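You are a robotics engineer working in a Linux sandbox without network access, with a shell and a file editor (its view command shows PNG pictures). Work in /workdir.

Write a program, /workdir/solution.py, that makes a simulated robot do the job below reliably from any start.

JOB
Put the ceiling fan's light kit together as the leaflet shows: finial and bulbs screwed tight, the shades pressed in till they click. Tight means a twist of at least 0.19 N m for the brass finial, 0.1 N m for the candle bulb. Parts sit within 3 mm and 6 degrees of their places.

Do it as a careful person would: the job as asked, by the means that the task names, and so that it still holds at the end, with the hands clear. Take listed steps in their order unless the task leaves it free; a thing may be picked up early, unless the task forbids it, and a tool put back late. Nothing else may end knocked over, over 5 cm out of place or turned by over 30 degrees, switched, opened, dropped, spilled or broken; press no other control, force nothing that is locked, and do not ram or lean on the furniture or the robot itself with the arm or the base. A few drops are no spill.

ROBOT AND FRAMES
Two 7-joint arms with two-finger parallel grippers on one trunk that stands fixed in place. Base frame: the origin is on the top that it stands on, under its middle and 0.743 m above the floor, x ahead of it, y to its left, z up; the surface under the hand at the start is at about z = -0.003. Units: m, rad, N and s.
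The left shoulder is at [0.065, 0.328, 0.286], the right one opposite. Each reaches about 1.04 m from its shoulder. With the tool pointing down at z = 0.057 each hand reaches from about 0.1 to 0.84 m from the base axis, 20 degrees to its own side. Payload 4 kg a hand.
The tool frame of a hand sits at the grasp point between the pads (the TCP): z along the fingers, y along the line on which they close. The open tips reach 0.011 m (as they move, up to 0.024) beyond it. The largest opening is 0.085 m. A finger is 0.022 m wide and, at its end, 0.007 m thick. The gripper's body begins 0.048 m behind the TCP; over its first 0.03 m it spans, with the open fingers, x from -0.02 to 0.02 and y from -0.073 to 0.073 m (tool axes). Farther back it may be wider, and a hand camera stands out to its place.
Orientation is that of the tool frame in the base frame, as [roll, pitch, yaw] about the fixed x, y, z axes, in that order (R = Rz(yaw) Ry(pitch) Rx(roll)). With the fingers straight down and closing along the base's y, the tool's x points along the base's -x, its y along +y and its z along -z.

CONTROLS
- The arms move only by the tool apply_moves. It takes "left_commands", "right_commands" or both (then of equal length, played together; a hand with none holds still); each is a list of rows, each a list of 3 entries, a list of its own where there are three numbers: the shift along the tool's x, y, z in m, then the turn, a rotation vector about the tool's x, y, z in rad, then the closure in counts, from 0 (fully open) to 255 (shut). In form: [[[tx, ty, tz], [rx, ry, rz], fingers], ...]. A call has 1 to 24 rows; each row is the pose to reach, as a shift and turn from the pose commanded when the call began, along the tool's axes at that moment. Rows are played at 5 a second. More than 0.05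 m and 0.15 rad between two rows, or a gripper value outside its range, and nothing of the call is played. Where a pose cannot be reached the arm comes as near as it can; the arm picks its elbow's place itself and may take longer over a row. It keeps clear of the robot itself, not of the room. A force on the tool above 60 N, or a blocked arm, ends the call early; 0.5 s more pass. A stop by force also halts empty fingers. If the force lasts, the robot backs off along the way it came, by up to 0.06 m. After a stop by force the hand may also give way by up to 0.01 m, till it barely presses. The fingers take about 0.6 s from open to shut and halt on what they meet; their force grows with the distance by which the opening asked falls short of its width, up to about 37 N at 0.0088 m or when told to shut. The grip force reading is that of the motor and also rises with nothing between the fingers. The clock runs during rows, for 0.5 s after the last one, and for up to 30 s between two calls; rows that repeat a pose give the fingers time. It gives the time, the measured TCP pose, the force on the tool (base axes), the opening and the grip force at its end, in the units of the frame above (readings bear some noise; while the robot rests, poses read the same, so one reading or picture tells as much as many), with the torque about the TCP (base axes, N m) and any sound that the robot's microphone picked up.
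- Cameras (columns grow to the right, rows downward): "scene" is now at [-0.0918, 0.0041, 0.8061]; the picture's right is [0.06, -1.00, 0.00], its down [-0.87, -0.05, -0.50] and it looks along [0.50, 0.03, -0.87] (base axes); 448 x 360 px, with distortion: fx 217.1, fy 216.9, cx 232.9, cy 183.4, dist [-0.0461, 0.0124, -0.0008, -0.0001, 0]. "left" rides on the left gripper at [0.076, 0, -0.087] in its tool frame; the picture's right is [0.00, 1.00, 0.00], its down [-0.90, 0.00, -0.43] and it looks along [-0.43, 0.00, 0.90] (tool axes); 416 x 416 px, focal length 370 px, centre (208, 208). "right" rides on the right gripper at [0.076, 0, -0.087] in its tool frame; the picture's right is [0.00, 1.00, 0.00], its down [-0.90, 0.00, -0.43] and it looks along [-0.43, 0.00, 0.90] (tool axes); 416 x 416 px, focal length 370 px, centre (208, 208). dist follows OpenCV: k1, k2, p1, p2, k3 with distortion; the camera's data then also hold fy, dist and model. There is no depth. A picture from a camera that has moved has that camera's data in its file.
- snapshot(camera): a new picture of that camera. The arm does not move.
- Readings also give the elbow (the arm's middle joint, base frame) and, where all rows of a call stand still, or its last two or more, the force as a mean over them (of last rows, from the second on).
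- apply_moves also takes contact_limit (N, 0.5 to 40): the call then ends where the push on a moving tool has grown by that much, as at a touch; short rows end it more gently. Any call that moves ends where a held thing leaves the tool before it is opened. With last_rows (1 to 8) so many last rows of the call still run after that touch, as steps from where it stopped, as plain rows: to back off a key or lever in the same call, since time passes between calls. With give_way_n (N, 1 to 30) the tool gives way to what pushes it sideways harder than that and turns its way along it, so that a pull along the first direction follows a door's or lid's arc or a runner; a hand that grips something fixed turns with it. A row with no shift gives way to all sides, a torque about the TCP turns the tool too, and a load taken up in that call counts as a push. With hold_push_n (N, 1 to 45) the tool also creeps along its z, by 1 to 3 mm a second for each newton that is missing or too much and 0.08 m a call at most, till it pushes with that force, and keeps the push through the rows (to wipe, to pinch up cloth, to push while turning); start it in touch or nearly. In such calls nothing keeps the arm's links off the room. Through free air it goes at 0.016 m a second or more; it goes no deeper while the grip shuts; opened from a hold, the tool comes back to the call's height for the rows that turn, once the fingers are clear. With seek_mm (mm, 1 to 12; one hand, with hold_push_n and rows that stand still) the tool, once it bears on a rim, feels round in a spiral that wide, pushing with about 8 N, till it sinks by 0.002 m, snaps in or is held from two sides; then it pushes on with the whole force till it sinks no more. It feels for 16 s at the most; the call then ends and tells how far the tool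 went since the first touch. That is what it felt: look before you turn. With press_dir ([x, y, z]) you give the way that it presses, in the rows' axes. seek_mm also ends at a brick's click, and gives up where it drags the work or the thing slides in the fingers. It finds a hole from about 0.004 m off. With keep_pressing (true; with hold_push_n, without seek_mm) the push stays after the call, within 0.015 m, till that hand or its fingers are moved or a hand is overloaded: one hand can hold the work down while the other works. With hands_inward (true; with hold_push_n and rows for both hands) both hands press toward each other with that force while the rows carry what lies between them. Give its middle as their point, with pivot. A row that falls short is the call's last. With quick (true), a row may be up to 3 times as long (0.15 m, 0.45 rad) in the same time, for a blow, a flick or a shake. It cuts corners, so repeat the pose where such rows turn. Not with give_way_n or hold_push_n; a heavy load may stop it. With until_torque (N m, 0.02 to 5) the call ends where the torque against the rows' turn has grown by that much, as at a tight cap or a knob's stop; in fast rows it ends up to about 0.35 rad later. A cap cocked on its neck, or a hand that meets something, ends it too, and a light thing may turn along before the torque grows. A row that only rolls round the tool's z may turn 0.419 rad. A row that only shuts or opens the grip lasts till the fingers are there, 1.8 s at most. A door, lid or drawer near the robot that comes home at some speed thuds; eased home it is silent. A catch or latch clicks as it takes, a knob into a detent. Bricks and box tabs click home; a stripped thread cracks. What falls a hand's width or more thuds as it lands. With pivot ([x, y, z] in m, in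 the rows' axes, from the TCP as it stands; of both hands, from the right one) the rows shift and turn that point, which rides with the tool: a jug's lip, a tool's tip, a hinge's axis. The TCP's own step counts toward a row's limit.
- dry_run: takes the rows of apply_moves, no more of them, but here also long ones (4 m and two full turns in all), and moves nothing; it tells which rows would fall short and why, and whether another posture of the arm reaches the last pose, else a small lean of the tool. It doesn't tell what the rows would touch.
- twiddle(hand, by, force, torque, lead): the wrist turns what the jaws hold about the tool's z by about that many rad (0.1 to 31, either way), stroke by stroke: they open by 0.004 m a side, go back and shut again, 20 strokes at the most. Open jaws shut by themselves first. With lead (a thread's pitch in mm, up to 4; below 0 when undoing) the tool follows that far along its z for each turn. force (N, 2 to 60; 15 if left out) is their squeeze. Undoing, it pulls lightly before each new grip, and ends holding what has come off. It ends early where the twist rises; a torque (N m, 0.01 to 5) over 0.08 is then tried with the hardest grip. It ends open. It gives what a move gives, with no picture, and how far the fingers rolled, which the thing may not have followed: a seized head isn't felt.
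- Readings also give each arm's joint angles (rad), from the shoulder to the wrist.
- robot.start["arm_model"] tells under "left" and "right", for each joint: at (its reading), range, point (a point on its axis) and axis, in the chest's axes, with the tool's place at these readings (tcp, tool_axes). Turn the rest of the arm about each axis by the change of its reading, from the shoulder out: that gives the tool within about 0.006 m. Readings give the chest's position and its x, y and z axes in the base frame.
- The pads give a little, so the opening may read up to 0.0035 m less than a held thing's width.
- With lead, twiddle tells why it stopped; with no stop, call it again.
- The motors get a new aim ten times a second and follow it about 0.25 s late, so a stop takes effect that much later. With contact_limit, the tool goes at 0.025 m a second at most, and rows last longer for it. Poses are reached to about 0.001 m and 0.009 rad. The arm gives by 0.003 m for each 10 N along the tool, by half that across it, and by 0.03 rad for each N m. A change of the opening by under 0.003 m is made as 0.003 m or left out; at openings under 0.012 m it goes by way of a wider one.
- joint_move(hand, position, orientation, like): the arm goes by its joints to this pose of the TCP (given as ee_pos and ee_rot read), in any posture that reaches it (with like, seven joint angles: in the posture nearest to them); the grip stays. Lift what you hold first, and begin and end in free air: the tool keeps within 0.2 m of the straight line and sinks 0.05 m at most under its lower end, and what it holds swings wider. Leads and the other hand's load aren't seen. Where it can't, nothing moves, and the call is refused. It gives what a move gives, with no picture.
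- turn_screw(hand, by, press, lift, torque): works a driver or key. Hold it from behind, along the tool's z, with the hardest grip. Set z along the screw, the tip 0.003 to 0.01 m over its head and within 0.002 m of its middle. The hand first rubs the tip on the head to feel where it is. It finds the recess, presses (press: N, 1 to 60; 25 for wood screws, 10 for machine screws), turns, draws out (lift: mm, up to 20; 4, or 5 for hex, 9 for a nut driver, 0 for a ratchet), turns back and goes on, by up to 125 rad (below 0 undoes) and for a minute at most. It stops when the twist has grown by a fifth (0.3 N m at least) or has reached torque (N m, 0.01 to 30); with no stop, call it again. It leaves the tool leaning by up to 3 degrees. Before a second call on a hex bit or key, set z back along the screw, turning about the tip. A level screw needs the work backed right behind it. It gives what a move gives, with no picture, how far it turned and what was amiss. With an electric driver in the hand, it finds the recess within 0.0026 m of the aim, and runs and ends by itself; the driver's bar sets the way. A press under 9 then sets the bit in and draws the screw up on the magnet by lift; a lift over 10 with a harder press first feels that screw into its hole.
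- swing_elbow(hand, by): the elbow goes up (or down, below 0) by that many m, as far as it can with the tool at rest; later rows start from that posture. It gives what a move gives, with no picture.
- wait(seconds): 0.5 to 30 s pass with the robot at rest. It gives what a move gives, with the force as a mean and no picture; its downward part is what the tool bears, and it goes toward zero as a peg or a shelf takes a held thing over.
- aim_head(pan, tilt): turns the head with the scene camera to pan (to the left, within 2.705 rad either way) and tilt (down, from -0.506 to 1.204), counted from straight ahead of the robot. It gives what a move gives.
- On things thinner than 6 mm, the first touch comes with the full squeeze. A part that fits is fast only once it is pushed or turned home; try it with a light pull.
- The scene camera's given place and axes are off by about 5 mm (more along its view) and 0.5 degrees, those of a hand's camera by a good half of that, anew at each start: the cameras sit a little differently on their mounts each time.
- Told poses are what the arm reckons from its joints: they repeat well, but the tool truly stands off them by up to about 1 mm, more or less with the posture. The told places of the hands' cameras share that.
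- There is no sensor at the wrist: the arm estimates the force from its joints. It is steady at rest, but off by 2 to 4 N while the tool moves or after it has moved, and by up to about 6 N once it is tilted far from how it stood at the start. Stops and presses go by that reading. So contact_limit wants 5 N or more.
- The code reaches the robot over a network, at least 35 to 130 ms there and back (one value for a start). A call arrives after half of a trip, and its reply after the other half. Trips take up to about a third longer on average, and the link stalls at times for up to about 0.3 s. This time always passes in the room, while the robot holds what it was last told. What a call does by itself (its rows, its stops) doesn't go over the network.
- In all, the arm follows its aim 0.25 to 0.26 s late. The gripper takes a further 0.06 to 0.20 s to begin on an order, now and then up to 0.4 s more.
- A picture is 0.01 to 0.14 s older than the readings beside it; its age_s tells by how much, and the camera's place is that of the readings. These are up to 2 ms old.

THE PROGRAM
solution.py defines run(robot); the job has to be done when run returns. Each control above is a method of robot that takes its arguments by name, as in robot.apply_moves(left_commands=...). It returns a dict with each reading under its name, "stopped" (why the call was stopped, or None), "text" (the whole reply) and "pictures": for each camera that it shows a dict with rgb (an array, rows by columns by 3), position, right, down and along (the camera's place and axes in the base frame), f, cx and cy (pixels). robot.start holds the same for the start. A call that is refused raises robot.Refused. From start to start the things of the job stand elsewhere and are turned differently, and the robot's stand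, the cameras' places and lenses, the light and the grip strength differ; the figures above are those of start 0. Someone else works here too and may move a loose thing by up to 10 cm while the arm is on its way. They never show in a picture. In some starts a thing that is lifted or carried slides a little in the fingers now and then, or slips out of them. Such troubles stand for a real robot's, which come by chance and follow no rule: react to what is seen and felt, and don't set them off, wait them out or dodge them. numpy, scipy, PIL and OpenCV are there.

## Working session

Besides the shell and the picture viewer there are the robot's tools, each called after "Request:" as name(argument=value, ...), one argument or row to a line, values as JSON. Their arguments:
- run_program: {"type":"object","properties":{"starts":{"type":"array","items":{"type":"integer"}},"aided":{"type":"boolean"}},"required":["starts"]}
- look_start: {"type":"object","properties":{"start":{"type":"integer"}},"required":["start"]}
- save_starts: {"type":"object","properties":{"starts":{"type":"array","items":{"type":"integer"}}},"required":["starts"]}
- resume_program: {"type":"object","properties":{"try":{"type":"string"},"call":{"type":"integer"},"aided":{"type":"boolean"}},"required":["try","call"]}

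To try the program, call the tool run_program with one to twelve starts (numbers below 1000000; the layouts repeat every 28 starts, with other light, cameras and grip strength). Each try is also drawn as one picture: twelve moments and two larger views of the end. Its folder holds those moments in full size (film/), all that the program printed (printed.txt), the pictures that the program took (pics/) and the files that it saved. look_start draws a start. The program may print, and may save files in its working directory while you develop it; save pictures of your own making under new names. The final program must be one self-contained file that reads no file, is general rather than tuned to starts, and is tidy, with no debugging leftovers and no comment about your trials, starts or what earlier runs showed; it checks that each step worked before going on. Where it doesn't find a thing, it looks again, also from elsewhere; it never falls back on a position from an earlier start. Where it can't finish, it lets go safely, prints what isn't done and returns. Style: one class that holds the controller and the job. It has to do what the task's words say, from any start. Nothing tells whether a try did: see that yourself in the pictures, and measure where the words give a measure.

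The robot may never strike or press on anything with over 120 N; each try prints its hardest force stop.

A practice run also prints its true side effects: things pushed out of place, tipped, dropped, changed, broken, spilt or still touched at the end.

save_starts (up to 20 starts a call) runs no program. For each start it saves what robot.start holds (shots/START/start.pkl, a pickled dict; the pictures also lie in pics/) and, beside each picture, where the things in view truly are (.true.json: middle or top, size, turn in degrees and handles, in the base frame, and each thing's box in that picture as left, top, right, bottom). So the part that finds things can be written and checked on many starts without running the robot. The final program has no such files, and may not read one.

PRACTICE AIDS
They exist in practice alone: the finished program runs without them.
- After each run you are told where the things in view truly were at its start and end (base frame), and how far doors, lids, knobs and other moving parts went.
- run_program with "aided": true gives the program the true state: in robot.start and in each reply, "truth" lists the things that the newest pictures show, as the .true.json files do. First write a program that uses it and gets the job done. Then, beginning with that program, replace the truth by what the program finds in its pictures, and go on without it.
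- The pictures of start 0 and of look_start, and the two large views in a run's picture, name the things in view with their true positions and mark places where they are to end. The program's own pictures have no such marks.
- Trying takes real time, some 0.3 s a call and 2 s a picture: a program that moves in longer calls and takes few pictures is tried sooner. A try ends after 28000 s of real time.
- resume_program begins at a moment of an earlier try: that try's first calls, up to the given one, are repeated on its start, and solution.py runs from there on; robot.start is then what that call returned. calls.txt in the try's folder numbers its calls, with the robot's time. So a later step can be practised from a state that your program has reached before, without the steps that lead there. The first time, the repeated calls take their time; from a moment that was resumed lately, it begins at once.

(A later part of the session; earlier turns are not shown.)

```bash
cd /workdir && cat src/c_see.py src/d_find.py
```

```text
    # ------------------------------------------------------------------ shapes

    def thing(self, kind, p, R):
        return Record(kind=kind, p=np.array(p, float), R=R, score=0.0)

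    def things(self, but=None):
        return [t for t in self.fixed + self.loose + [self.fitter, self.leaflet] if t is not None and t is not but]

    def height(self, kind):
        return SECTION[kind][:, 1].max() * self.scale if kind in SECTION else 0.1

    def radius(self, kind):
        return SECTION[kind][:, 0].max() * self.scale

    def middle(self, thing):
        return thing.p + thing.R[:, 2] * self.height(thing.kind) / 2

    def seat(self, index, rise=0.0, fitter=None):
        """A point on the axis of cup 0 to 3, or of the stud (None), in the kit's own scale."""
        fitter = fitter or self.fitter
        out = 0 if index is None else CUP_CIRCLE * level(index * np.pi / 2)
        return fitter.p + fitter.R @ (out + rise * UP) * self.scale

    def solids(self, thing):
        """The solids of revolution, as (section, origin, axes), that make up a thing."""
        if thing.kind == 'fitter':
            parts = [('hub', None, 0)] + [('cup', k, 0) for k in range(4)]
            parts += [(kind, k, rise) for (kind, k), rise in self.mounted.items()]
            return [(SECTION[kind] * self.scale, self.seat(k, rise, thing), thing.R)
                    for kind, k, rise in parts]
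        scale = 1 if thing.kind in ('column', 'mast') else self.scale
        return [(SECTION[thing.kind] * scale, thing.p, thing.R)] if thing.kind in SECTION else []

    def seated(self, kind, index):
        return self.thing(kind, self.seat(index, self.mounted[kind, index]), self.fitter.R)

    def load(self, hand):
        """What a hand holds, in the base frame."""
        (p, R), part = self.pose(hand), self.held[hand]
        return self.thing(part.kind, p + R @ part.p, R @ part.R)

    def as_held(self, part, p, R):
        return self.thing(part.kind, R.T @ (part.p - p), R.T @ part.R)

    def marks(self, thing):
        """A few points spread over a thing, to tell how well it is in sight."""
        if thing.kind == 'fitter':
            return np.array([self.seat(index, 0.06, thing) for index in (None, 0, 1, 2, 3)])
        axis = np.linspace(thing.p, 2 * self.middle(thing) - thing.p, 3)
        return (axis[:, None] + 0.7 * self.radius(thing.kind) * level(around(5)) @ thing.R.T).reshape(-1, 3)

    def gaps(self, balls, things):
        """How far each ball keeps clear of the things, up to ROOM."""
        points, radii = balls[..., :3].reshape(-1, 3), balls[..., 3].ravel()
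        gap = np.full(len(points), ROOM)
        for thing in things:
            if thing.kind == 'leaflet':
                x, y, z = ((points - thing.p) @ thing.R).T
                side = np.max([0.87 * y + 0.5 * z, z - 0.265, -0.98 * (y + 0.195) + 0.16 * z], 0)
                gap = np.minimum(gap, outside(np.abs(x) - 0.21, side) - radii - 0.01)
            for section, p, R in self.solids(thing):
                near = np.flatnonzero(cdist([p], points)[0] < np.hypot(*section.T).max() + radii + ROOM)
                x, y, h = ((points[near] - p) @ R).T
                rising = np.diff(section[:, 1]) > 0
                (r0, h0), (r1, h1) = section[:-1][rising].T[..., None], section[1:][rising].T[..., None]
                beside = np.hypot(x, y) - r0 - np.clip((h - h0) / (h1 - h0), 0, 1) * (r1 - r0)
                gap[near] = np.minimum(gap[near], outside(beside, np.maximum(h0 - h, h - h1)).min(0) - radii[near])
        return gap.reshape(balls.shape[:-1])

    def cones(self, things):
        """All faces of the things: origins, axes, and the section's first and last points."""
        rows = [np.hstack([np.tile(np.r_[p, R[:, 2]], (len(section) - 1, 1)), section[:-1], section[1:]])
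                for thing in things for section, p, R in self.solids(thing)]
        return np.split(np.vstack(rows + [np.zeros((0, 10))]), [3, 6, 8], axis=1)

    def outline(self, thing, eye, spacing):
        """Points on the contours and creases of a thing as seen from eye, with their tangents."""
        if thing.kind == 'leaflet':
            sides = np.roll(LEAFLET, -1, 0) - LEAFLET
            points = LEAFLET + np.linspace(0.03, 0.97, 20)[:, None, None] * sides
            return points.reshape(-1, 3) @ thing.R.T + thing.p, np.tile(unit(sides), (20, 1)) @ thing.R.T
        points, tangents = [], []
        for section, p, R in self.solids(thing):
            local = R.T @ (eye - p)
            away, bearing = np.hypot(*local[:2]), np.arctan2(local[1], local[0])
            steps = np.diff(section, axis=0)
            dr, dh = unit(steps).T
            swing, base = dh * away, -dh * section[:-1, 0] - dr * (local[2] - section[:-1, 1])
            for i, (r, h) in enumerate(section[:-1]):
                if abs(base[i]) < swing[i]:
                    count = int(np.ceil(np.hypot(*steps[i]) / spacing))
                    along = section[i] + (np.arange(count)[:, None] + 0.5) / count * steps[i]
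                    for out in level(bearing + np.array([-1, 1]) * np.arccos(-base[i] / swing[i])):
                        plane = np.array([out, UP]) @ R.T
                        points.append(p + along @ plane)
                        tangents.append(np.tile([dr[i], dh[i]] @ plane, (count, 1)))
                if i == 0:
                    continue
                angles = around(max(8, int(2 * np.pi * r / spacing)))
                before, after = (swing[i - 1:i + 1, None] * np.cos(angles) + base[i - 1:i + 1, None]) > 0
                bend = np.arctan2(dr[i - 1] * dh[i] - dh[i - 1] * dr[i], dr[i - 1] * dr[i] + dh[i - 1] * dh[i])
                angles = bearing + angles[(before != after) & (bend > 0) | before & after & (bend > 0.75)]
                points.append(p + (r * level(angles) + h * UP) @ R.T)
                tangents.append(level(angles + np.pi / 2) @ R.T)
        return np.vstack(points), np.vstack(tangents)

    def hidden(self, points, eye, things, balls):
        """Which of the points the things or the balls hide from the eye."""
        rays = unit(eye - points)
        far = np.linalg.norm(eye - points, axis=1)[:, None]
        to_ball = balls[:, :3] - points[:, None]
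        t = np.einsum('pbk,pk->pb', to_ball, rays)
        missed = np.sum(to_ball ** 2, 2) - t ** 2
        hit = ((missed < (balls[:, 3] + 0.002) ** 2) & (t > 0) & (t < far)).any(1)
        origin, axis, first, last = self.cones(things)
        dr, dh = unit(last - first).T
        start = points[:, None] - origin
        h0, h1 = np.einsum('pck,ck->pc', start, axis), rays @ axis.T
        xx, xd, dd = np.sum(start ** 2, 2) - h0 ** 2, np.einsum('pck,pk->pc', start, rays) - h0 * h1, 1 - h1 ** 2
        e0, e1 = dh * first[:, 0] + dr * (h0 - first[:, 1]), dr * h1
        a, b = dh ** 2 * dd - e1 ** 2, dh ** 2 * xd - e0 * e1
        square = e0 ** 2 * dd - 2 * e0 * e1 * xd + e1 ** 2 * xx - dh ** 2 * (xx * dd - xd ** 2)
        for sign in (-1, 1):
            t = (sign * np.abs(dh) * np.sqrt(np.abs(square)) - b) / (a + 1e-15)
            r = np.sqrt(np.abs(xx + 2 * t * xd + t * t * dd)) - first[:, 0]
            h = h0 + t * h1 - first[:, 1]
            along = r * dr + h * dh
            hit |= ((np.abs(r * dh - h * dr) < 1e-6) & (along > 0) & (t > 0.003) & (t < far)
                    & (along < np.linalg.norm(last - first, axis=1))).any(1)
        return hit

    # ------------------------------------------------------------------ pictures

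    def snap(self, hand):
        """A view: a hand's picture made ready for edge finding, with its camera's data."""
        picture = self.robot.snapshot(camera=hand)['pictures'][hand]
        rgb = cv2.GaussianBlur(picture['rgb'].astype(np.float32), (0, 0), 0.8)
        at = np.array(picture['position'])
        balls = np.vstack([self.standing_balls(hand) for hand in HANDS])
        balls = balls[np.linalg.norm(balls[:, :3] - at, axis=1) > balls[:, 3] + 0.02]
        return Record(hand=hand, rgb=rgb, image=np.log(rgb + 40), ridges=None, balls=balls, at=at,
                      f=picture['f'], centre=np.array([picture['cx'], picture['cy']]) - 0.5,
                      axes=np.column_stack([picture[k] for k in ('right', 'down', 'along')]))

    def eye(self, view):
        mount = self.mount[view.hand]
        return view.at + view.axes @ mount[:3], view.axes @ turn(mount[3:])

    def project(self, view, points):
        eye, axes = self.eye(view)
        local = (points - eye) @ axes
        return local[..., :2] / np.maximum(local[..., 2:], 0.01) * view.f + view.centre

    @staticmethod
    def inside(view, pixels):
        return ((pixels > 2) & (pixels < np.array(view.rgb.shape[1::-1]) - 3)).all(-1)

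    @staticmethod
    def sample(image, pixels):
        return cv2.remap(image, pixels.astype(np.float32), None, cv2.INTER_LINEAR,
                         borderMode=cv2.BORDER_REPLICATE)

    def contour(self, thing, view, others, pitch=5):
        """The outline's points that a view shows: in space, in pixels, and their normals there."""
        eye = self.eye(view)[0]
        points, tangents = self.outline(thing, eye, pitch * np.linalg.norm(eye - self.middle(thing)) / view.f)
        pixels = self.project(view, points)
        normals = unit(self.project(view, points + 1e-4 * tangents) - pixels)[:, ::-1] * [1, -1]
        seen = self.inside(view, pixels)
        seen[seen] = ~self.hidden(points[seen], eye, [thing] + [t for t in others if t is not thing], view.balls)
        return points[seen], pixels[seen], normals[seen]

    def edges(self, view, pixels, normals, reach):
        """How far along each normal the likeliest edge lies, and how clear it is (0 to 1)."""
        steps = np.arange(-np.ceil(reach) - 1, np.ceil(reach) + 1.1, 0.5)
        line = pixels[:, None] + steps[:, None] * normals[:, None]
        side = normals[:, None, ::-1] * [1, -1]
        left, right = self.sample(view.image, line - side), self.sample(view.image, line + side)
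        both = (left + right) / 2
        slope = np.linalg.norm(both[:, 2:] - both[:, :-2], axis=2)
        askew = np.linalg.norm(right - left, axis=2)[:, 2:-2] / 2
        before, peak, after = slope[:, :-2], slope[:, 1:-1], slope[:, 2:]
        clear = np.maximum(peak - 1.5 * askew - 0.005, 0) * (peak >= before) * (peak >= after)
        clear /= clear + 0.025
        best = np.arange(len(pixels)), np.argmax(clear * np.exp(-0.5 * (steps[2:-2] / reach) ** 2), 1)
        shift = 0.25 * (before - after)[best] / np.minimum((before - 2 * peak + after)[best], -1e-6)
        return steps[2:-2][best[1]] + np.clip(shift, -0.25, 0.25), clear[best]

    def match(self, thing, views, others):
        """The share of a thing's outline that lies on edges in the views."""
        marks = [np.zeros(6)]
        for view in views:
            _, pixels, normals = self.contour(thing, view, others, 3)
            if len(pixels):
                slack = 0.8 + 0.0007 * view.f / np.linalg.norm(view.at - thing.p)
                off, clear = self.edges(view, pixels, normals, slack)
                marks.append(clear * np.exp(-0.5 * (off / slack) ** 2))
        return float(np.concatenate(marks).mean())

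    def fit(self, free, views, others, widest=6, calibrate=False):
        """Moves things till their outlines lie on the views' edges.

        free pairs each thing with how far it is likely to be off along and about its own axes.
        Edges are sought within widest pixels at first, then ever nearer. Each view may be off a
        little as a whole, since the arm is. With calibrate, the cameras' mounts and the kit's
        scale are fitted too.
        """
        things = [thing for thing, _ in free]
        others = things + [t for t in others if all(t is not u for u in things)]
        first_view, first_mount = 6 * len(free), 6 * len(free) + 3 * len(views)
        loose = np.r_[np.ravel([spread for _, spread in free]), np.full(3 * len(views), 0.0005),
                      np.r_[np.tile([0.003, 0.003, 0.006, 0.006, 0.006, 0.006], 2), 0.04] * calibrate]
        moved = np.zeros(len(loose))
        if calibrate:
            moved[first_mount:] = np.r_[self.mount['left'], self.mount['right'], self.scale - 1] / loose[first_mount:]
        views = [Record(**vars(view)) for view in views]
        for reach in [r for r in (10, 8, 7, 6, 4, 3, 2, 1.5) if r <= widest]:
            rows, offs, weights = [], [], []
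            for (i, thing), (j, view) in itertools.product(enumerate(things), enumerate(views)):
                points, pixels, normals = self.contour(thing, view, others, 4)
                if not len(points):
                    continue
                off, clear = self.edges(view, pixels, normals, reach)
                eye, axes = self.eye(view)
                local = (points - eye) @ axes
                pull = np.column_stack([normals, -np.sum(normals * local[:, :2], 1) / local[:, 2]])
                pull *= view.f / local[:, 2:]
                world = pull @ axes.T
                row = np.zeros((len(points), len(loose)))
                row[:, 6 * i:6 * i + 3] = world @ thing.R
                row[:, 6 * i + 3:6 * i + 6] = np.cross(points - self.middle(thing), world) @ thing.R
                row[:, first_view + 3 * j:first_view + 3 * j + 3] = -world
                k = first_mount + 6 * (view.hand == 'right')
                row[:, k:k + 6] = -np.hstack([pull, np.cross(local, pull)])
                row[:, -1] = np.sum(world * (points - thing.p), 1)
                rows.append(row * loose)
                offs.append(off)
                weights.append(clear)
            if not rows:
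                return
            rows, offs, weights = np.vstack(rows), np.concatenate(offs), np.concatenate(weights)
            step = np.zeros(len(loose))
            for spread in np.array([1, 0.6, 0.4, 0.3, 0.3]) * reach:
                weighted = rows.T * (weights / (1 + ((offs - rows @ step) / spread) ** 2) ** 2 / reach)
                step = np.linalg.solve(weighted @ rows + np.eye(len(loose)), weighted @ offs - moved)
            moved += step
            step *= loose
            for thing, change in zip(things, step[:first_view].reshape(-1, 6)):
                middle = self.middle(thing) + thing.R @ change[:3]
                thing.R = thing.R @ turn(change[3:])
                thing.p = thing.p + middle - self.middle(thing)
            for view, change in zip(views, step[first_view:first_mount].reshape(-1, 3)):
                view.at = view.at + change
            for hand, change in zip(HANDS, step[first_mount:-1].reshape(2, 6)):
                self.mount[hand] = self.mount[hand] + change
            self.scale *= 1 + step[-1]

    def refit(self, thing, views, others, twists=(), shifts=(), spread=None):
        """Fits a thing from where it is taken to be, and from there turned or shifted; keeps the best."""
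        middle, half = self.middle(thing), self.height(thing.kind) / 2
        trials = [self.thing(thing.kind, thing.p + shift, thing.R) for shift in (0, *shifts)]
        trials += [self.thing(thing.kind, middle - half * R[:, 2], R) for R in (turn(t) @ thing.R for t in twists)]
        others = [t for t in others if t is not thing]
        for trial in trials:
            self.fit([(trial, spread or SPREAD[thing.kind])], views, others,
                     6 if thing.kind in SECTION else 10, calibrate=self.fitter is None)
            trial.score = self.match(trial, views, others)
        best = max(trials, key=lambda t: t.score)
        if best.score > SEEN:
            vars(thing).update(vars(best))
        return best.score > SEEN

    # ------------------------------------------------------------------ finding things

    def ridges(self, view):
        """For twelve directions, how clear an edge across that direction lies near each pixel."""
        if view.ridges is None:
            dx, dy = (cv2.Sobel(view.image, cv2.CV_32F, *order, scale=0.125) for order in ((1, 0), (0, 1)))
            slope = np.array([np.linalg.norm(dx * np.cos(a) + dy * np.sin(a), axis=2) for a in around(24)[:12]])
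            clear = np.maximum(slope - 1.5 * np.roll(slope, 6, 0) - 0.005, 0).astype(np.float32)
            view.ridges = np.array([cv2.GaussianBlur(cv2.dilate(c / (c + 0.04), None), (0, 0), 1) for c in clear])
        return view.ridges

    def rests(self, kind):
        """The ways a thing may rest: the height of its middle over the table, and its axes."""
        half = self.height(kind) / 2
        if kind in ('fitter', 'leaflet'):
            alike = kind == 'fitter' and all(index is None for _, index in self.mounted)
            return [(half, spins(120)[:30 if alike else 120])]
        rests = [(half + 0.005, [np.eye(3)])]
        for rise, slope in {'finial': [(0.016, 0)], 'shade': [(0.039, 0.2)],
                            'bulb': [(0.02, 0), (0.024, 0.45), (0.024, -0.45)]}.get(kind, []):
            rests.append((rise, [frame(level(a) + slope * UP, UP) for a in around(30)]))
        return rests

    def coloured_like(self, kind, view, middles):
        """Whether the view shows that kind's colour at these places: how blue it is tells most."""
        def colours(points):
            pixels = self.project(view, points)
            return self.sample(view.rgb, pixels), self.inside(view, pixels).all(1)
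        spread, least, most = {'bulb': (0.007, 0.72, 1), 'shade': (0.02, 0, 0.38), 'cover': (0.022, 0, 0.55),
                               'finial': (0.008, 0, 0.55), 'holder': (0.0095, 0.25, 0.8),
                               'fitter': (0.025, 0, 0.6), 'leaflet': (0.08, 0.55, 1)}[kind]
        middles = middles[:, None] + (kind == 'holder') * self.height(kind) / 2 * UP
        rgb, good = colours(middles + spread * level(around(7)))
        blue = np.percentile(rgb[..., 2] / (rgb.max(2) + 1), 85 if kind == 'leaflet' else 50, 1)
        light = np.median(rgb.max(2), 1)
        if kind == 'holder':
            good &= colours(middles)[0][:, 0].max(1) < 0.65 * light
        return good & (blue >= least) & (blue <= most) & (light > (130 if kind == 'bulb' else 35))

    def guesses(self, kind, view, centre, span):
        """Poses near the centre in which a thing's outline meets the view's edges, best first."""
        step = 0.003 if kind in SECTION else 0.006
        tile = np.stack(np.meshgrid(*[np.arange(-20, 20) * step] * 2, [0]), -1).reshape(-1, 3)
        count = int(np.ceil(span / (20 * step)))
        corners = (np.arange(count) - (count - 1) / 2) * 40 * step
        ridges, eye, found = self.ridges(view), self.eye(view)[0], []
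        for x, y, (rise, turns) in itertools.product(corners, corners, self.rests(kind)):
            middle = np.array([centre[0] + x, centre[1] + y, self.table + rise])
            shifts = tile[self.coloured_like(kind, view, middle + tile)]
            for R in turns if len(shifts) else []:
                if kind == 'leaflet' and R[:, 1] @ (self.fitter.p - middle) < 0:
                    continue
                thing = self.thing(kind, middle - R[:, 2] * self.height(kind) / 2, R)
                points, tangents = self.outline(thing, eye, 0.008 if kind in ('fitter', 'shade') else 0.003)
                keep = np.flatnonzero(~self.hidden(points, eye, [thing], NO_BALLS))
                keep = keep[::max(1, len(keep) // (80 if kind == 'fitter' else 32))]
                along = self.project(view, points[keep] + 1e-4 * tangents[keep]) - self.project(view, points[keep])
                way = np.round(np.arctan2(-along[:, 0], along[:, 1]) / np.pi * 12).astype(int) % 12
                pixels = self.project(view, points[keep] + shifts[:, None])
                seen = self.inside(view, pixels)
                pixels = ((pixels + 0.5) * seen[..., None]).astype(int)
                scores = np.mean(ridges[way, pixels[..., 1], pixels[..., 0]] * seen, 1)
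                while scores.max() > 0.25:
                    best = shifts[scores.argmax()]
                    found.append((scores.max(), self.thing(kind, thing.p + best, R)))
                    scores[np.linalg.norm(shifts - best, axis=1) < 8 * step] = 0
        return [thing for _, thing in sorted(found, key=lambda pair: -pair[0])]

    def overlap(self, one, two):
        """Whether two things would have to share their room."""
        def core(thing):
            return np.array([np.r_[self.middle(thing) + k * self.height(thing.kind) * thing.R[:, 2], 0.005]
                             for k in (-0.2, 0, 0.2)])
        if {one.kind, two.kind} == {'holder', 'bulb'} or np.linalg.norm(one.p - two.p) > 0.3:
            return False
        return any(a.kind != 'leaflet' and self.gaps(core(a), [b]).min() < 0 for a, b in ((one, two), (two, one)))

    def in_sight(self, thing, view, others):
        marks = self.marks(thing)
        hidden = self.hidden(marks, view.at, [t for t in others if t is not thing], view.balls)
        return np.mean(self.inside(view, self.project(view, marks)) & ~hidden) > 0.55

    def find(self, kind, views, centre, span, known):
        """The things of a kind that the views show near the centre, besides the known ones."""
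        tried, fitted = [], []
        for guess in itertools.chain(*itertools.zip_longest(*[self.guesses(kind, v, centre, span) for v in views])):
            if guess is None or len(fitted) >= 16:
                continue
            heading = guess.R[:, 2 if kind in SECTION else 0]
            if any(np.linalg.norm(self.middle(guess) - p) < 0.015 and heading @ z > 0.5 for p, z in tried):
                continue
            tried.append((self.middle(guess), heading))
            if not any(self.overlap(guess, other) for other in known):
                self.refit(guess, views, known)
                fitted.append(guess)
        found = []
        for thing in sorted(fitted, key=lambda t: -t.score):
            if thing.score > SEEN and not any(self.overlap(thing, other) for other in known + found):
                shown = [self.coloured_like(kind, view, self.middle(thing)[None])[0] for view in views
                         if kind == 'leaflet' or self.in_sight(thing, view, known)]
                if shown and np.mean(shown) >= 0.5:
                    found.append(thing)
        return found

    # ------------------------------------------------------------------ looking

    def look(self, hands, marks, distance, slope, views=(), but=None):
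        """A new view of the marks from about that distance and slope, and from a side not seen yet."""
        target = marks.mean(0)
        slopes = np.repeat([0.3, 0.55, 0.8, 1.05, 1.3], 20)
        ways = np.cos(slopes)[:, None] * level(np.tile(around(20), 5)) + np.outer(np.sin(slopes), UP)
        worth = self.random.normal(0, 0.2, len(ways)) - 14 * (slopes - slope) ** 2
        for view in views:
            alike = ways @ unit(view.at - target)
            worth -= 6 * alike ** 2 + 20 * alike ** 12
        way, roll, farther = (grid.ravel() for grid in np.meshgrid(range(len(ways)), range(6), [1, 1.25, 1.6]))
        R = np.array([frame(-w, UP) for w in ways])[way] @ spins(12)[2 * roll + 1] @ CAMERA_AXES.T
        p = target + distance * farther[:, None] * ways[way] - R @ CAMERA_AT
        offers = []
        for hand in hands:
            balls = self.standing_balls(OTHER[hand])
            hidden = np.array([self.hidden(marks, target + distance * w, self.things(but), balls).mean() for w in ways])
            q, merit = self.stances(hand, [p], R, OPEN, alone=False, overlap=0.005 - ROOM)
            offers.append((hand, q, merit + (worth - 12 * hidden)[way] - 6 * (farther - 1)))
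        hand, q, merit = max(offers, key=lambda offer: offer[2].max())
        self.travel(hand, q, merit)
        self.grip(hand, OPEN)
        return self.snap(hand)

    def look_twice(self, hands, marks, distance, slope, but=None):
        first = self.look(hands, marks, distance, slope, but=but)
        return [first, self.look([first.hand], marks, distance, slope, [first], but)]

    def free_hands(self):
        return [hand for hand in HANDS if not self.held[hand]]

    def lacking(self, kind):
        """How many things of a kind are not accounted for."""
        known = [t.kind for t in self.loose + list(self.held.values()) if t] + [k for k, _ in self.mounted]
        return len(SEATS.get(kind, SEATS['bulb'])) - known.count(kind)

    def review(self, views, centre, span):
        """Brings the list of loose things up to date with what the views show."""
        for thing in list(self.loose):
            if all(self.in_sight(thing, view, self.things()) for view in views):
                if not self.refit(thing, views, self.things()):
                    self.forget(thing)
        for kind in ('cover', 'shade', 'bulb', 'holder', 'finial'):
            if self.lacking(kind):
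                self.loose += self.find(kind, views, centre, span, self.things())[:self.lacking(kind)]

    def forget(self, thing):
        self.loose = [t for t in self.loose if t is not thing]
        self.hints.append(thing.p)

    def search(self, kinds, spots):
        """Looks over the table, spot by spot, till all things of these kinds are found."""
        for spot in spots:
            if not any(self.lacking(kind) for kind in kinds):
                return
            centre = np.r_[spot[:2], self.table]
            views = self.look_twice(self.free_hands(), centre + 0.12 * level(around(8)), 0.47, 1.35)
            self.review(views, centre, 0.24)
            self.park(views[0].hand)

    def find_one(self, kind, views, centre, span):
        for thing in self.find(kind, views, centre, span, self.fixed):
            return thing
        raise RuntimeError(f'the {kind} is not to be seen')

    def get_ready(self):
        """Finds the fitter, the leaflet and the parts, and trues both cameras on the fitter."""
        for hand in HANDS:
            p, R = self.pose(hand)
            self.move(hand, np.r_[p[:2], max(p[2], ALOFT + 0.09)], R)
        for hand in sorted(HANDS, key=lambda each: -abs(self.pose(each)[0][1])):
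            self.park(hand)
        self.fitter, self.leaflet, self.floor, views = None, None, ALOFT, []
        for hand in HANDS:
            views += [self.look([hand], self.random.normal(spot, 0.05, (8, 3)), 0.78, slope)
                      for spot, slope in (((0.5, 0.05, 0), 1.25), ((0.5, -0.15, 0.1), 1.05))]
            self.park(hand)
        self.fitter = self.find_one('fitter', views[::2], (0.5, 0.05), 0.24)
        self.fit([(self.fitter, [0.01, 0.01, 0.006, 0, 0, 0.1])], views, self.fixed, 10, calibrate=True)
        self.leaflet = self.find_one('leaflet', views, self.fitter.p, 0.36)
        self.floor = 0.09
        for hand in HANDS:
            for distance, slope in ((0.33, 0.6), (0.24, 1.3), (0.27, 0.7)):
                views.append(self.look([hand], self.marks(self.fitter), distance, slope,
                                       [view for view in views[4:] if view.hand == hand], self.fitter))
            self.park(hand)
        self.fit([(self.fitter, [0.01, 0.01, 0.01, 0, 0, 0.1])], views, self.fixed, 10, calibrate=True)
        if self.match(self.fitter, views, self.fixed) < SEEN:
            raise RuntimeError('the views of the fitter do not agree')
        self.table = self.floor = self.fitter.p[2]
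        self.search(SEATS, SEARCH_SPOTS[:3])
```

```bash
cd /workdir && cat src/e_job.py
```

```text
    # ------------------------------------------------------------------ fetching a part

    def span(self, kind):
        """The opening with which the fingers pass a part."""
        return GRIP[kind].width * self.scale + (0.016 if kind == 'shade' else 0.009)

    def grasps(self, part):
        """Ways to take a part where it lies: TCPs, tool axes, their worth, and how each holds it."""
        grip = GRIP[part.kind]
        lean, side, spin = (grid.ravel() for grid in np.meshgrid(np.radians(grip.leans), [0, np.pi], around(48)))
        spun = part.R @ turn(np.outer(spin, UP))
        R = spun @ turn([0, grip.flare, 0]) @ turn(np.outer(lean, [1, 0, 0])) @ turn(np.outer(side, UP)) @ DOWN_AXES
        lean, side, spun, R = (values[R[:, 2, 2] < -0.3] for values in (lean, side, spun, R))
        touch = part.p + spun @ [grip.out, 0, grip.up] * self.scale
        across, depth = PAD_SPOTS.T
        spots = np.column_stack([across, 0 * across, tip_reach(grip.width * self.scale) - depth])
        p = touch[:, None] - np.einsum('nij,sj->nsi', R, spots)
        local = hand_balls(self.span(part.kind))
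        points = p[:, :, None] + np.einsum('nij,bj->nbi', R, local[:, :3])[:, None]
        balls = np.concatenate([points, np.broadcast_to(local[:, 3:], points.shape[:-1] + (1,))], -1)
        r, h = SECTION[part.kind].T * self.scale
        lowest = np.min(part.p[2] + h * part.R[2, 2] - r * np.hypot(*part.R[:2, 2]))
        ground = np.clip(lowest, self.table + 0.004, self.table + 0.006)
        gap = np.min([self.gaps(balls, self.things(part)), self.gaps(balls, [part]) + 0.002,
                      balls[..., 2] - balls[..., 3] - ground], axis=(0, 3))
        worth = 1000 * (np.minimum(depth, 0.009 - 0.7 * np.abs(across)) + 0.15 * depth
                        + 1.6 * np.minimum(gap, 0.003) + 0.15 * np.minimum(gap, 0.01))
        best = np.arange(len(R)), worth.argmax(1)
        return p[best], R, worth[best] - 2 * lean ** 2 + 4 * -R[:, 2, 2], list(zip(lean, side))

    def seatings(self, hand, held):
        """Rates the ways to lower a held part into a free seat: postures, merits, seats and tool axes."""
        rise = RISE[held.kind]
        seats = [index for index in SEATS[held.kind] if (held.kind, index) not in self.mounted for _ in range(24)]
        R = np.tile(spins(24) @ held.R.T, (len(seats) // 24, 1, 1))
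        feet = np.array([self.seat(index) for index in seats])
        stops = [feet + height * self.scale * UP - R @ held.p for height in (CARRY, rise.top + 0.015, rise.dropped)]
        q, merit = self.stances(hand, stops + [stops[-1] - 0.05 * R[..., 2]], R, self.span(held.kind))
        remote = np.linalg.norm(feet - self.arms['right'].base, axis=1)
        return q, merit + 10 * (remote - remote.max()), seats, R

    def plan(self, part):
        """The best way to take a part; one from which it can't go straight to a seat counts far less."""
        p, R, worth, holds = self.grasps(part)
        best = Record(worth=-np.inf, part=part, direct=False)
        for hand in HANDS:
            q, merit = self.stances(hand, [p - BACK * R[..., 2], p, p + 0.08 * UP], R, self.span(part.kind), overlap=0.006)
            onward = {}
            for i in np.argsort(-merit - worth):
                if merit[i] + worth[i] > best.worth and holds[i] not in onward:
                    onward[holds[i]] = self.seatings(hand, self.as_held(part, p[i], R[i]))[1].max()
                    total = merit[i] + worth[i] + max(onward[holds[i]], -14)
                    if total > best.worth:
                        best = Record(worth=total, part=part, hand=hand, q=q[i], held=self.as_held(part, p[i], R[i]),
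                                      direct=np.isfinite(onward[holds[i]]))
        return best

    def fetch(self, kind):
        """Takes up a part of that kind, and tells with which hand."""
        if all(t.kind != kind for t in self.loose):
            self.search([kind], self.hints[:-3:-1] + list(SEARCH_SPOTS + self.random.normal(0, 0.02, 3)))
        plans = [self.plan(part) for part in self.loose if part.kind == kind]
        if not plans:
            raise RuntimeError(f'no {kind} is to be seen')
        plan = max(plans, key=lambda each: each.worth)
        part = plan.part
        hands = [plan.hand] if np.isfinite(plan.worth) else HANDS
        self.park(OTHER[hands[0]])
        views = self.look_twice(hands, self.marks(part), 0.18 + self.height(kind) / 2, 0.9, part)
        self.review(views, part.p, 0.12)
        pivot = unit(np.cross(part.R[:, 2], UP))
        if all(t is not part for t in self.loose):
            return None
        self.refit(part, views, self.things(), np.outer([0.4, -0.4, np.pi], pivot))
        plan = self.plan(part)
        if not np.isfinite(plan.worth):
            self.forget(part)
            raise RuntimeError(f'no hand can get at the {kind}')
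        hand = plan.hand
        self.park(OTHER[hand])
        self.grip(hand, self.span(kind))
        self.travel(hand, [plan.q])
        view = self.snap(hand)
        if not self.refit(part, views + [view], self.things()) or self.match(part, [view], self.things()) < SEEN - 0.1:
            self.forget(part)
            return None
        R = part.R @ plan.held.R.T
        p = part.p - R @ plan.held.p
        self.move(hand, p - 0.03 * R[..., 2], R)
        self.forget(part)
        if self.move(hand, p, R, step=0.005, contact_limit=TOUCH):
            self.move(hand, self.pose(hand)[0] - 0.002 * R[..., 2], R)
        if np.linalg.norm(self.pose(hand)[0] - p) > 0.006:
            raise RuntimeError(f'the fingers did not get round the {kind}')
        self.grip(hand, 0)
        self.held[hand] = self.as_held(part, *self.pose(hand))
        self.check_grip(hand)
        self.move(hand, self.pose(hand)[0] + 0.06 * UP, R, step=0.012)
        return hand

    def put_down(self, hand):
        """Lays what a hand holds on a clear spot, if it can so that a better grip is to be had."""
        held = self.held[hand]
        self.park(OTHER[hand])
        spots = np.array([(x, y, self.table) for x in np.arange(0.15, 0.8, 0.04) for y in np.arange(-0.25, 0.26, 0.04)])
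        room = self.gaps(np.column_stack([spots + 0.02 * UP, np.full(len(spots), 0.1)]), self.things())
        spots = spots[np.argsort(-room + self.random.normal(0, 0.005, len(room)))[:6]]
        lays = [self.thing(held.kind, spot + rise * UP - R[:, 2] * self.height(held.kind) / 2, R)
                for spot in spots for rise, turns in self.rests(held.kind)[held.kind == 'bulb':2] for R in turns[::2]]
        R = np.vstack([lay.R @ spins(12) @ held.R.T for lay in lays])
        p = np.repeat([lay.p for lay in lays], 12, 0) - R @ held.p
        q, merit = self.stances(hand, [p + 0.06 * UP, p], R, self.span(held.kind))
        merit -= 10 * np.abs(R[:, 2, 1])
        for i in np.argsort(-merit.reshape(-1, 12).max(1))[:16]:
            if self.plan(lays[i]).direct:
                merit[12 * i:12 * i + 12] += 20
                break
        i = self.travel(hand, q, merit)
        self.move(hand, p[i] + 0.02 * UP, R[i])
        self.move(hand, p[i] - 0.015 * UP, R[i], step=0.003, contact_limit=TOUCH)
        self.hints.append(p[i])
        self.let_go(hand, self.span(held.kind))

    def let_go(self, hand, width):
        self.held[hand] = None
        self.grip(hand, width)
        p, R = self.pose(hand)
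        self.move(hand, p - BACK * R[..., 2], R, step=0.015)

    # ------------------------------------------------------------------ setting a part in

    def check_fitter(self, views, others=()):
        before = self.fitter.p
        if not self.refit(self.fitter, views, self.things() + list(others)) or np.linalg.norm(self.fitter.p - before) > 0.01:
            raise RuntimeError('the fitter is not where it was')

    def measure_load(self, hand, views):
        """Finds anew how a part sits in the fingers, together with the fitter under it."""
        part, R = self.load(hand), self.pose(hand)[1]
        part.R = frame(part.R[:, 2], R[:, 1])
        spread = [0.0015, 0.004, 0.004, 0.1, 0.05 if part.kind in ('bulb', 'shade') else 0.01, 0]
        self.check_fitter(views, [part])
        for pivots, slides in (([0.25, -0.25], np.outer([0.006, -0.006], UP)),
                               ([0.5, -0.5, 0.8, -0.8], 0.01 * level(around(8)) @ R[:, [0, 2, 1]].T)):
            if self.refit(part, views, self.things(), np.outer(pivots, R[:, 1]), slides, spread):
                self.fit([(part, np.array(spread) / 3), (self.fitter, SPREAD['fitter'])], views, self.things(), 3)
                self.held[hand] = self.as_held(part, *self.pose(hand))
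                return part
        raise RuntimeError(f'the {part.kind} is not to be made out in the hand')

    def carry(self, hand, point, **limits):
        """Takes the lower end of the held part straight to a point, with the part upright."""
        R = righting(self.load(hand).R[:, 2]) @ self.pose(hand)[1]
        return self.move(hand, point - R @ self.held[hand].p, R, **limits)

    def has_dropped(self, part, index):
        rise = RISE[part.kind]
        off = part.p - self.seat(index, (rise.rim + rise.dropped) / 2)
        return off[2] < 0 and np.hypot(*off[:2]) < 0.004

    def set_in(self, hand):
        """Lowers the held part into a seat while the other hand watches, and lets go once it is in."""
        kind, watcher = self.held[hand].kind, OTHER[hand]
        rise = RISE[kind]
        q, merit, seats, _ = self.seatings(hand, self.held[hand])
        if not np.isfinite(merit.max()):
            return self.put_down(hand)
        index = seats[self.travel(hand, q, merit)]
        self.check_fitter([self.snap(hand)], [self.load(hand)])
        for attempt in range(3):
            self.carry(hand, self.seat(index, rise.top + 0.016))
            balls = self.standing_balls(hand, self.held[hand])
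            shifts = [0 * UP, (rise.dropped - rise.top - 0.016) * UP, -BACK * self.pose(hand)[1][:, 2]]
            self.claimed[hand] = np.vstack([balls + np.r_[shift, 0.01] for shift in shifts])
            views = self.look_twice([watcher], self.marks(self.load(hand))[:10], 0.17 + self.height(kind) / 2, 0.5)
            self.measure_load(hand, views + [self.snap(hand)])
            for shift in [0 * UP, *0.0014 * attempt * level(around(6) + attempt)][:7 if attempt else 1]:
                self.carry(hand, self.seat(index, rise.top + 0.008) + shift)
                self.carry(hand, self.seat(index, rise.top + 0.004) + shift)
                if kind == 'shade':
                    self.carry(hand, self.seat(index, rise.rim + 0.008) + shift, step=0.005, contact_limit=TOUCH)
                self.carry(hand, self.seat(index, rise.dropped - 0.002) + shift, step=0.003, contact_limit=TOUCH)
                if self.has_dropped(self.load(hand), index) and self.seen_dropped(self.load(hand), index, watcher):
                    self.let_go(hand, self.span(kind))
                    self.mounted[kind, index] = rise.dropped
                    if not self.seen_dropped(self.seated(kind, index), index, watcher):
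                        raise RuntimeError(f'the {kind} did not stay in its seat')
                    self.claimed[hand] = NO_BALLS
                    return None
                self.carry(hand, np.r_[self.load(hand).p[:2], self.seat(index, rise.top + 0.008)[2]], step=0.01)
        raise RuntimeError(f'the {kind} does not go in')

    def gauge(self, part, index, views):
        """Fits the fitter and a part that stands in one of its seats; tells whether the part is there."""
        known = dict(self.mounted)
        self.mounted.pop((part.kind, index), None)
        try:
            self.check_fitter(views, [part])
            trials = [self.thing(part.kind, self.seat(index, height), part.R)
                      for height in sorted(set(vars(RISE[part.kind]).values()))]
            for trial in trials:
                self.fit([(trial, [0.001, 0.001, 0.003, 0.03, 0.03, 0])], views, self.things(), 4)
                trial.score = self.match(trial, views, self.things())
        finally:
            self.mounted = known
        vars(part).update(vars(max(trials, key=lambda t: t.score)))
        return part.score > SEEN - 0.1

    def seen_dropped(self, part, index, watcher):
        return self.gauge(part, index, [self.snap(watcher)]) and self.has_dropped(part, index)

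    # ------------------------------------------------------------------ making a part fast

    def overhead(self, hand, p, width, rolls):
        """For each angle of the last joint, the posture over p with the tool straight down, and a merit."""
        q, merit = self.stances(hand, [p + BACK * UP, p], spins(8) @ DOWN_AXES, width, overlap=0.01)
        merit[np.abs(q[:, 4]) > 1] = -np.inf
        q = np.tile(q[merit.argmax()], (len(rolls), 1))
        q[:, 6] = np.array(rolls) * self.arms[hand].axes[6, 2]
        return q, merit.max()

    def holds(self, hand, index):
        """Rates the ways to hold the fitter by a cup but the given one: postures, merits, cups and grips."""
        cups, bearing, lean, side = (grid.ravel() for grid in np.meshgrid(
            [k for k in range(4) if k != index], np.linspace(-1.4, 1.4, 11), np.radians([30, 45, 60, 72]), [0, np.pi]))
        R = (self.fitter.R @ turn(np.outer((cups + 1) * np.pi / 2 + bearing, UP)) @ turn(np.outer(lean, [1, 0, 0]))
             @ turn(np.outer(side, UP)) @ DOWN_AXES)
        p = np.array([self.seat(k, 0.047) for k in cups]) - 0.01 * R[..., 2]
        width = 2 * self.radius('cup') + 0.012
        q, merit = self.stances(hand, [p - BACK * R[..., 2], p], R, width, overlap=-0.003)
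        able = np.flatnonzero(np.isfinite(merit))
        claimed = self.claimed[OTHER[hand]]
        for i, balls in zip(able, self.arm_balls(hand, q[able], width) if len(able) else []):
            balls = np.vstack([balls, balls + np.r_[BACK * R[i, :, 2], 0]])
            apart = np.min(cdist(balls[:, :3], claimed[:, :3]) - balls[:, 3:] - claimed[:, 3])
            merit[i] += 100 * min(apart - 0.05, 0) if apart > 0.015 else -np.inf
        return Record(q=q, merit=merit - np.abs(bearing), p=(p - self.fitter.p) @ self.fitter.R,
                      R=self.fitter.R.T @ R, width=width)

    def hold_fitter(self, index, p, width):
        """Has one hand hold the fitter so that the other can turn freely at p; tells which that is."""
        offers = []
        for hand in HANDS:
            q, merit = self.overhead(hand, p, width, np.linspace(-STROKE / 2, STROKE / 2, 13))
            balls = self.arm_balls(hand, q, width)[:, PADS:].reshape(-1, 4)
            self.claimed[hand] = np.vstack([balls, balls - np.r_[BACK * UP, 0]])
            holds = self.holds(OTHER[hand], index)
            offers.append((merit + holds.merit.max(), hand, q[0], holds))
        merit, hand, q, holds = max(offers, key=lambda offer: offer[0])
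        helper = OTHER[hand]
        self.claimed = {hand: NO_BALLS, helper: NO_BALLS}
        if not np.isfinite(merit):
            raise RuntimeError('there is no room for both hands at the fitter')
        self.park(hand)
        self.grip(helper, holds.width)
        i = self.travel(helper, holds.q, holds.merit)
        self.check_fitter([self.snap(helper)])
        cup, R = self.fitter.p + self.fitter.R @ holds.p[i], self.fitter.R @ holds.R[i]
        self.move(helper, cup - 0.03 * R[:, 2], R)
        self.move(helper, cup, R, step=0.005, contact_limit=TOUCH)
        self.grip(helper, 0)
        if abs(self.opening(helper) - 2 * self.radius('cup')) > 0.005:
            raise RuntimeError('the fitter is not between the fingers')
        self.grip(hand, width)
        self.travel(hand, [q])
        return hand

    def roll(self, hand, axes, angle, p, sink=0.0, step=0.41, first=0, **limits):
        """Rolls the tool on the upright line through p, to that angle from the given axes."""
        here, R = self.pose(hand)
        twist = angle - rotation_vector(axes.T @ R)[2]
        count = int(np.ceil(abs(twist) / step + 1e-6))
        shares = np.r_[np.zeros(first), np.arange(1, count + 1) / count][:24, None]
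        stopped = self.play(hand, (p - here - shares * sink * UP) @ R, shares * twist * UP, **limits)
        if not stopped and shares[-1, 0] < 1:
            sunk = shares[-1, 0] * sink
            return self.roll(hand, axes, angle, p - sunk * UP, sink - sunk, step, **limits)
        return stopped

    def screw(self, kind, index):
        """Turns a part down its thread, stroke by stroke, till it is tight."""
        rise, width = RISE[kind], self.span(kind) + 0.004
        above = GRIP[kind].up + (tip_reach(GRIP[kind].width) - 0.009) / self.scale
        hand = self.hold_fitter(index, self.seat(index, rise.dropped + above), width)
        part = self.seated(kind, index)
        self.check_fitter([self.snap(hand)])
        R = frame(-UP, self.pose(hand)[1][:, 0])
        axes, height, lead = R @ turn(STROKE / 2 * UP), self.mounted[kind, index], THREAD[kind] * STROKE / (2 * np.pi)
        self.move(hand, self.seat(index, height + above + 0.03), R)
        if self.move(hand, self.seat(index, height + above), R, step=0.005, contact_limit=TOUCH):
            raise RuntimeError(f'the fingers did not get round the {kind}')
        stops = 0
        for _ in range(int((rise.dropped - rise.home) / lead) + 7):
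            sink = min(lead, height - rise.home)
            self.closure[hand] = 255
            stopped = self.roll(hand, axes, STROKE / 2, self.seat(index, height + above), sink, first=3,
                                step=0.3 if height - rise.home > 1.7 * lead else 0.14, until_torque=TIGHT)
            stops = stops + 1 if stopped else 0
            if stops == 2:
                break
            height -= sink
            self.grip(hand, width)
            self.roll(hand, axes, -STROKE / 2, self.seat(index, height + above))
        self.let_go(hand, width)
        self.let_go(OTHER[hand], 2 * self.radius('cup') + 0.012)
        self.park(hand)
        self.mounted[kind, index] = height
        view = self.look([OTHER[hand]], self.marks(part), 0.22, 0.5)
        if not self.gauge(part, index, [view]) or part.p[2] > self.seat(index, rise.home + 0.002)[2] or stops < 2:
            raise RuntimeError(f'the {kind} is not tight')

    def press(self, kind, index):
        """Presses on both sides of a shade's rim with the finger tips till it clicks."""
        width = min(SECTION[kind][:, 0].max() * 2 * self.scale - 0.0105, OPEN)
        top = RISE[kind].dropped + (self.height(kind) + tip_reach(width)) / self.scale
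        offers = {hand: self.overhead(hand, self.seat(index, top), width, np.linspace(-2.6, 2.6, 27)) for hand in HANDS}
        hand = max(HANDS, key=lambda each: offers[each][1])
        q, merit = offers[hand]
        outward = unit(self.seat(index) - self.fitter.p)
        self.park(OTHER[hand])
        self.travel(hand, q, merit - 5 * np.abs(self.links(hand, q)[1][..., 1] @ outward)
                    - 0.1 * np.abs(q[:, 6] - self.joints(hand)[6]))
        self.grip(hand, width)
        self.check_fitter([self.snap(hand)])
        R, rim, clicks = frame(-UP, self.pose(hand)[1][:, 0]), self.seat(index, top), self.clicks
        self.move(hand, rim + 0.012 * UP, R)
        idle = self.now[hand + '_ft_force'][2]
        self.move(hand, rim - 0.002 * UP, R, step=0.003, contact_limit=TOUCH)
        for _ in range(14):
            if self.clicks > clicks or abs(self.now[hand + '_ft_force'][2] - idle) > HARDEST or self.pose(hand)[0][2] < rim[2] - 0.006:
                break
            self.play(hand, np.outer([0.00125, 0.0025], UP), np.zeros((2, 3)))
        self.move(hand, rim + (BACK + 0.02) * UP, R, step=0.015)
        if self.clicks == clicks:
            raise RuntimeError('the shade did not click')

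    # ------------------------------------------------------------------ the job

    def withdraw(self):
        """Takes both hands clear of the work; a carried part stays in its hand."""
        self.claimed = {hand: NO_BALLS for hand in HANDS}
        for hand in HANDS:
            p, R = self.pose(hand)
            if self.held[hand]:
                self.move(hand, p + max(self.table + CARRY - self.load(hand).p[2], 0) * UP, R, step=0.015)
            elif self.clearance(hand, self.standing_balls(hand)[:PADS], alone=True).min() < 0.015 or p[2] < 0.12:
                self.let_go(hand, min(self.opening(hand) + 0.01 * (self.closure[hand] == 255), OPEN))
        for hand in sorted(HANDS, key=lambda each: -self.pose(each)[0][2]):
            self.park(hand)

    def next_step(self):
        """Does what the leaflet asks for next."""
        kind = self.undone()[0]
        waiting = [index for index in SEATS[kind] if (kind, index) in self.mounted.keys() - self.done]
        if waiting:
            if kind != 'cover':
                (self.screw if kind in THREAD else self.press)(kind, waiting[0])
            self.mounted[kind, waiting[0]] = RISE[kind].home
            self.done.add((kind, waiting[0]))
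        else:
            hand = next((hand for hand in HANDS if self.held[hand]), None) or self.fetch(kind)
            if hand:
                self.set_in(hand)

    def undone(self):
        return [kind for kind in SEATS for index in SEATS[kind] if (kind, index) not in self.done]

    def take_stock(self):
        """After a setback, sees where the fitter is and whether the part last set in is still there."""
        self.withdraw()
        views = self.look_twice(self.free_hands(), self.marks(self.fitter), 0.45, 1.2, self.fitter)
        if not self.refit(self.fitter, views, self.fixed):
            self.fitter = self.find_one('fitter', views, self.fitter.p, 0.12)
        self.park(views[0].hand)
        for kind, index in self.mounted.keys() - self.done:
            part = self.seated(kind, index)
            views = self.look_twice(self.free_hands(), self.marks(part), 0.24, 0.6)
            self.park(views[0].hand)
            if not self.gauge(part, index, views) or not self.has_dropped(part, index):
                del self.mounted[kind, index]
                self.hints.append(part.p)

    def assemble(self):
        ready, upset, tries = False, False, 0
        while self.undone() and tries < 10:
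            left = len(self.undone())
            try:
                if not ready:
                    self.get_ready()
                elif upset:
                    self.take_stock()
                ready, upset = True, False
                self.next_step()
            except (RuntimeError, self.robot.Refused) as setback:
                print(f'Setback: {setback}.')
                upset = True
            tries = tries + 1 if len(self.undone()) == left else 0
        try:
            self.withdraw()
            for hand in HANDS:
                if self.held[hand]:
                    self.put_down(hand)
                    self.park(hand)
        except (RuntimeError, self.robot.Refused) as setback:
            print(f'The hands could not be taken clear: {setback}.')
        print('Not done: ' + ', '.join(self.undone()) + '.' if self.undone() else 'The light kit is put together.')


def run(robot):
    LightKit(robot).assemble()
```

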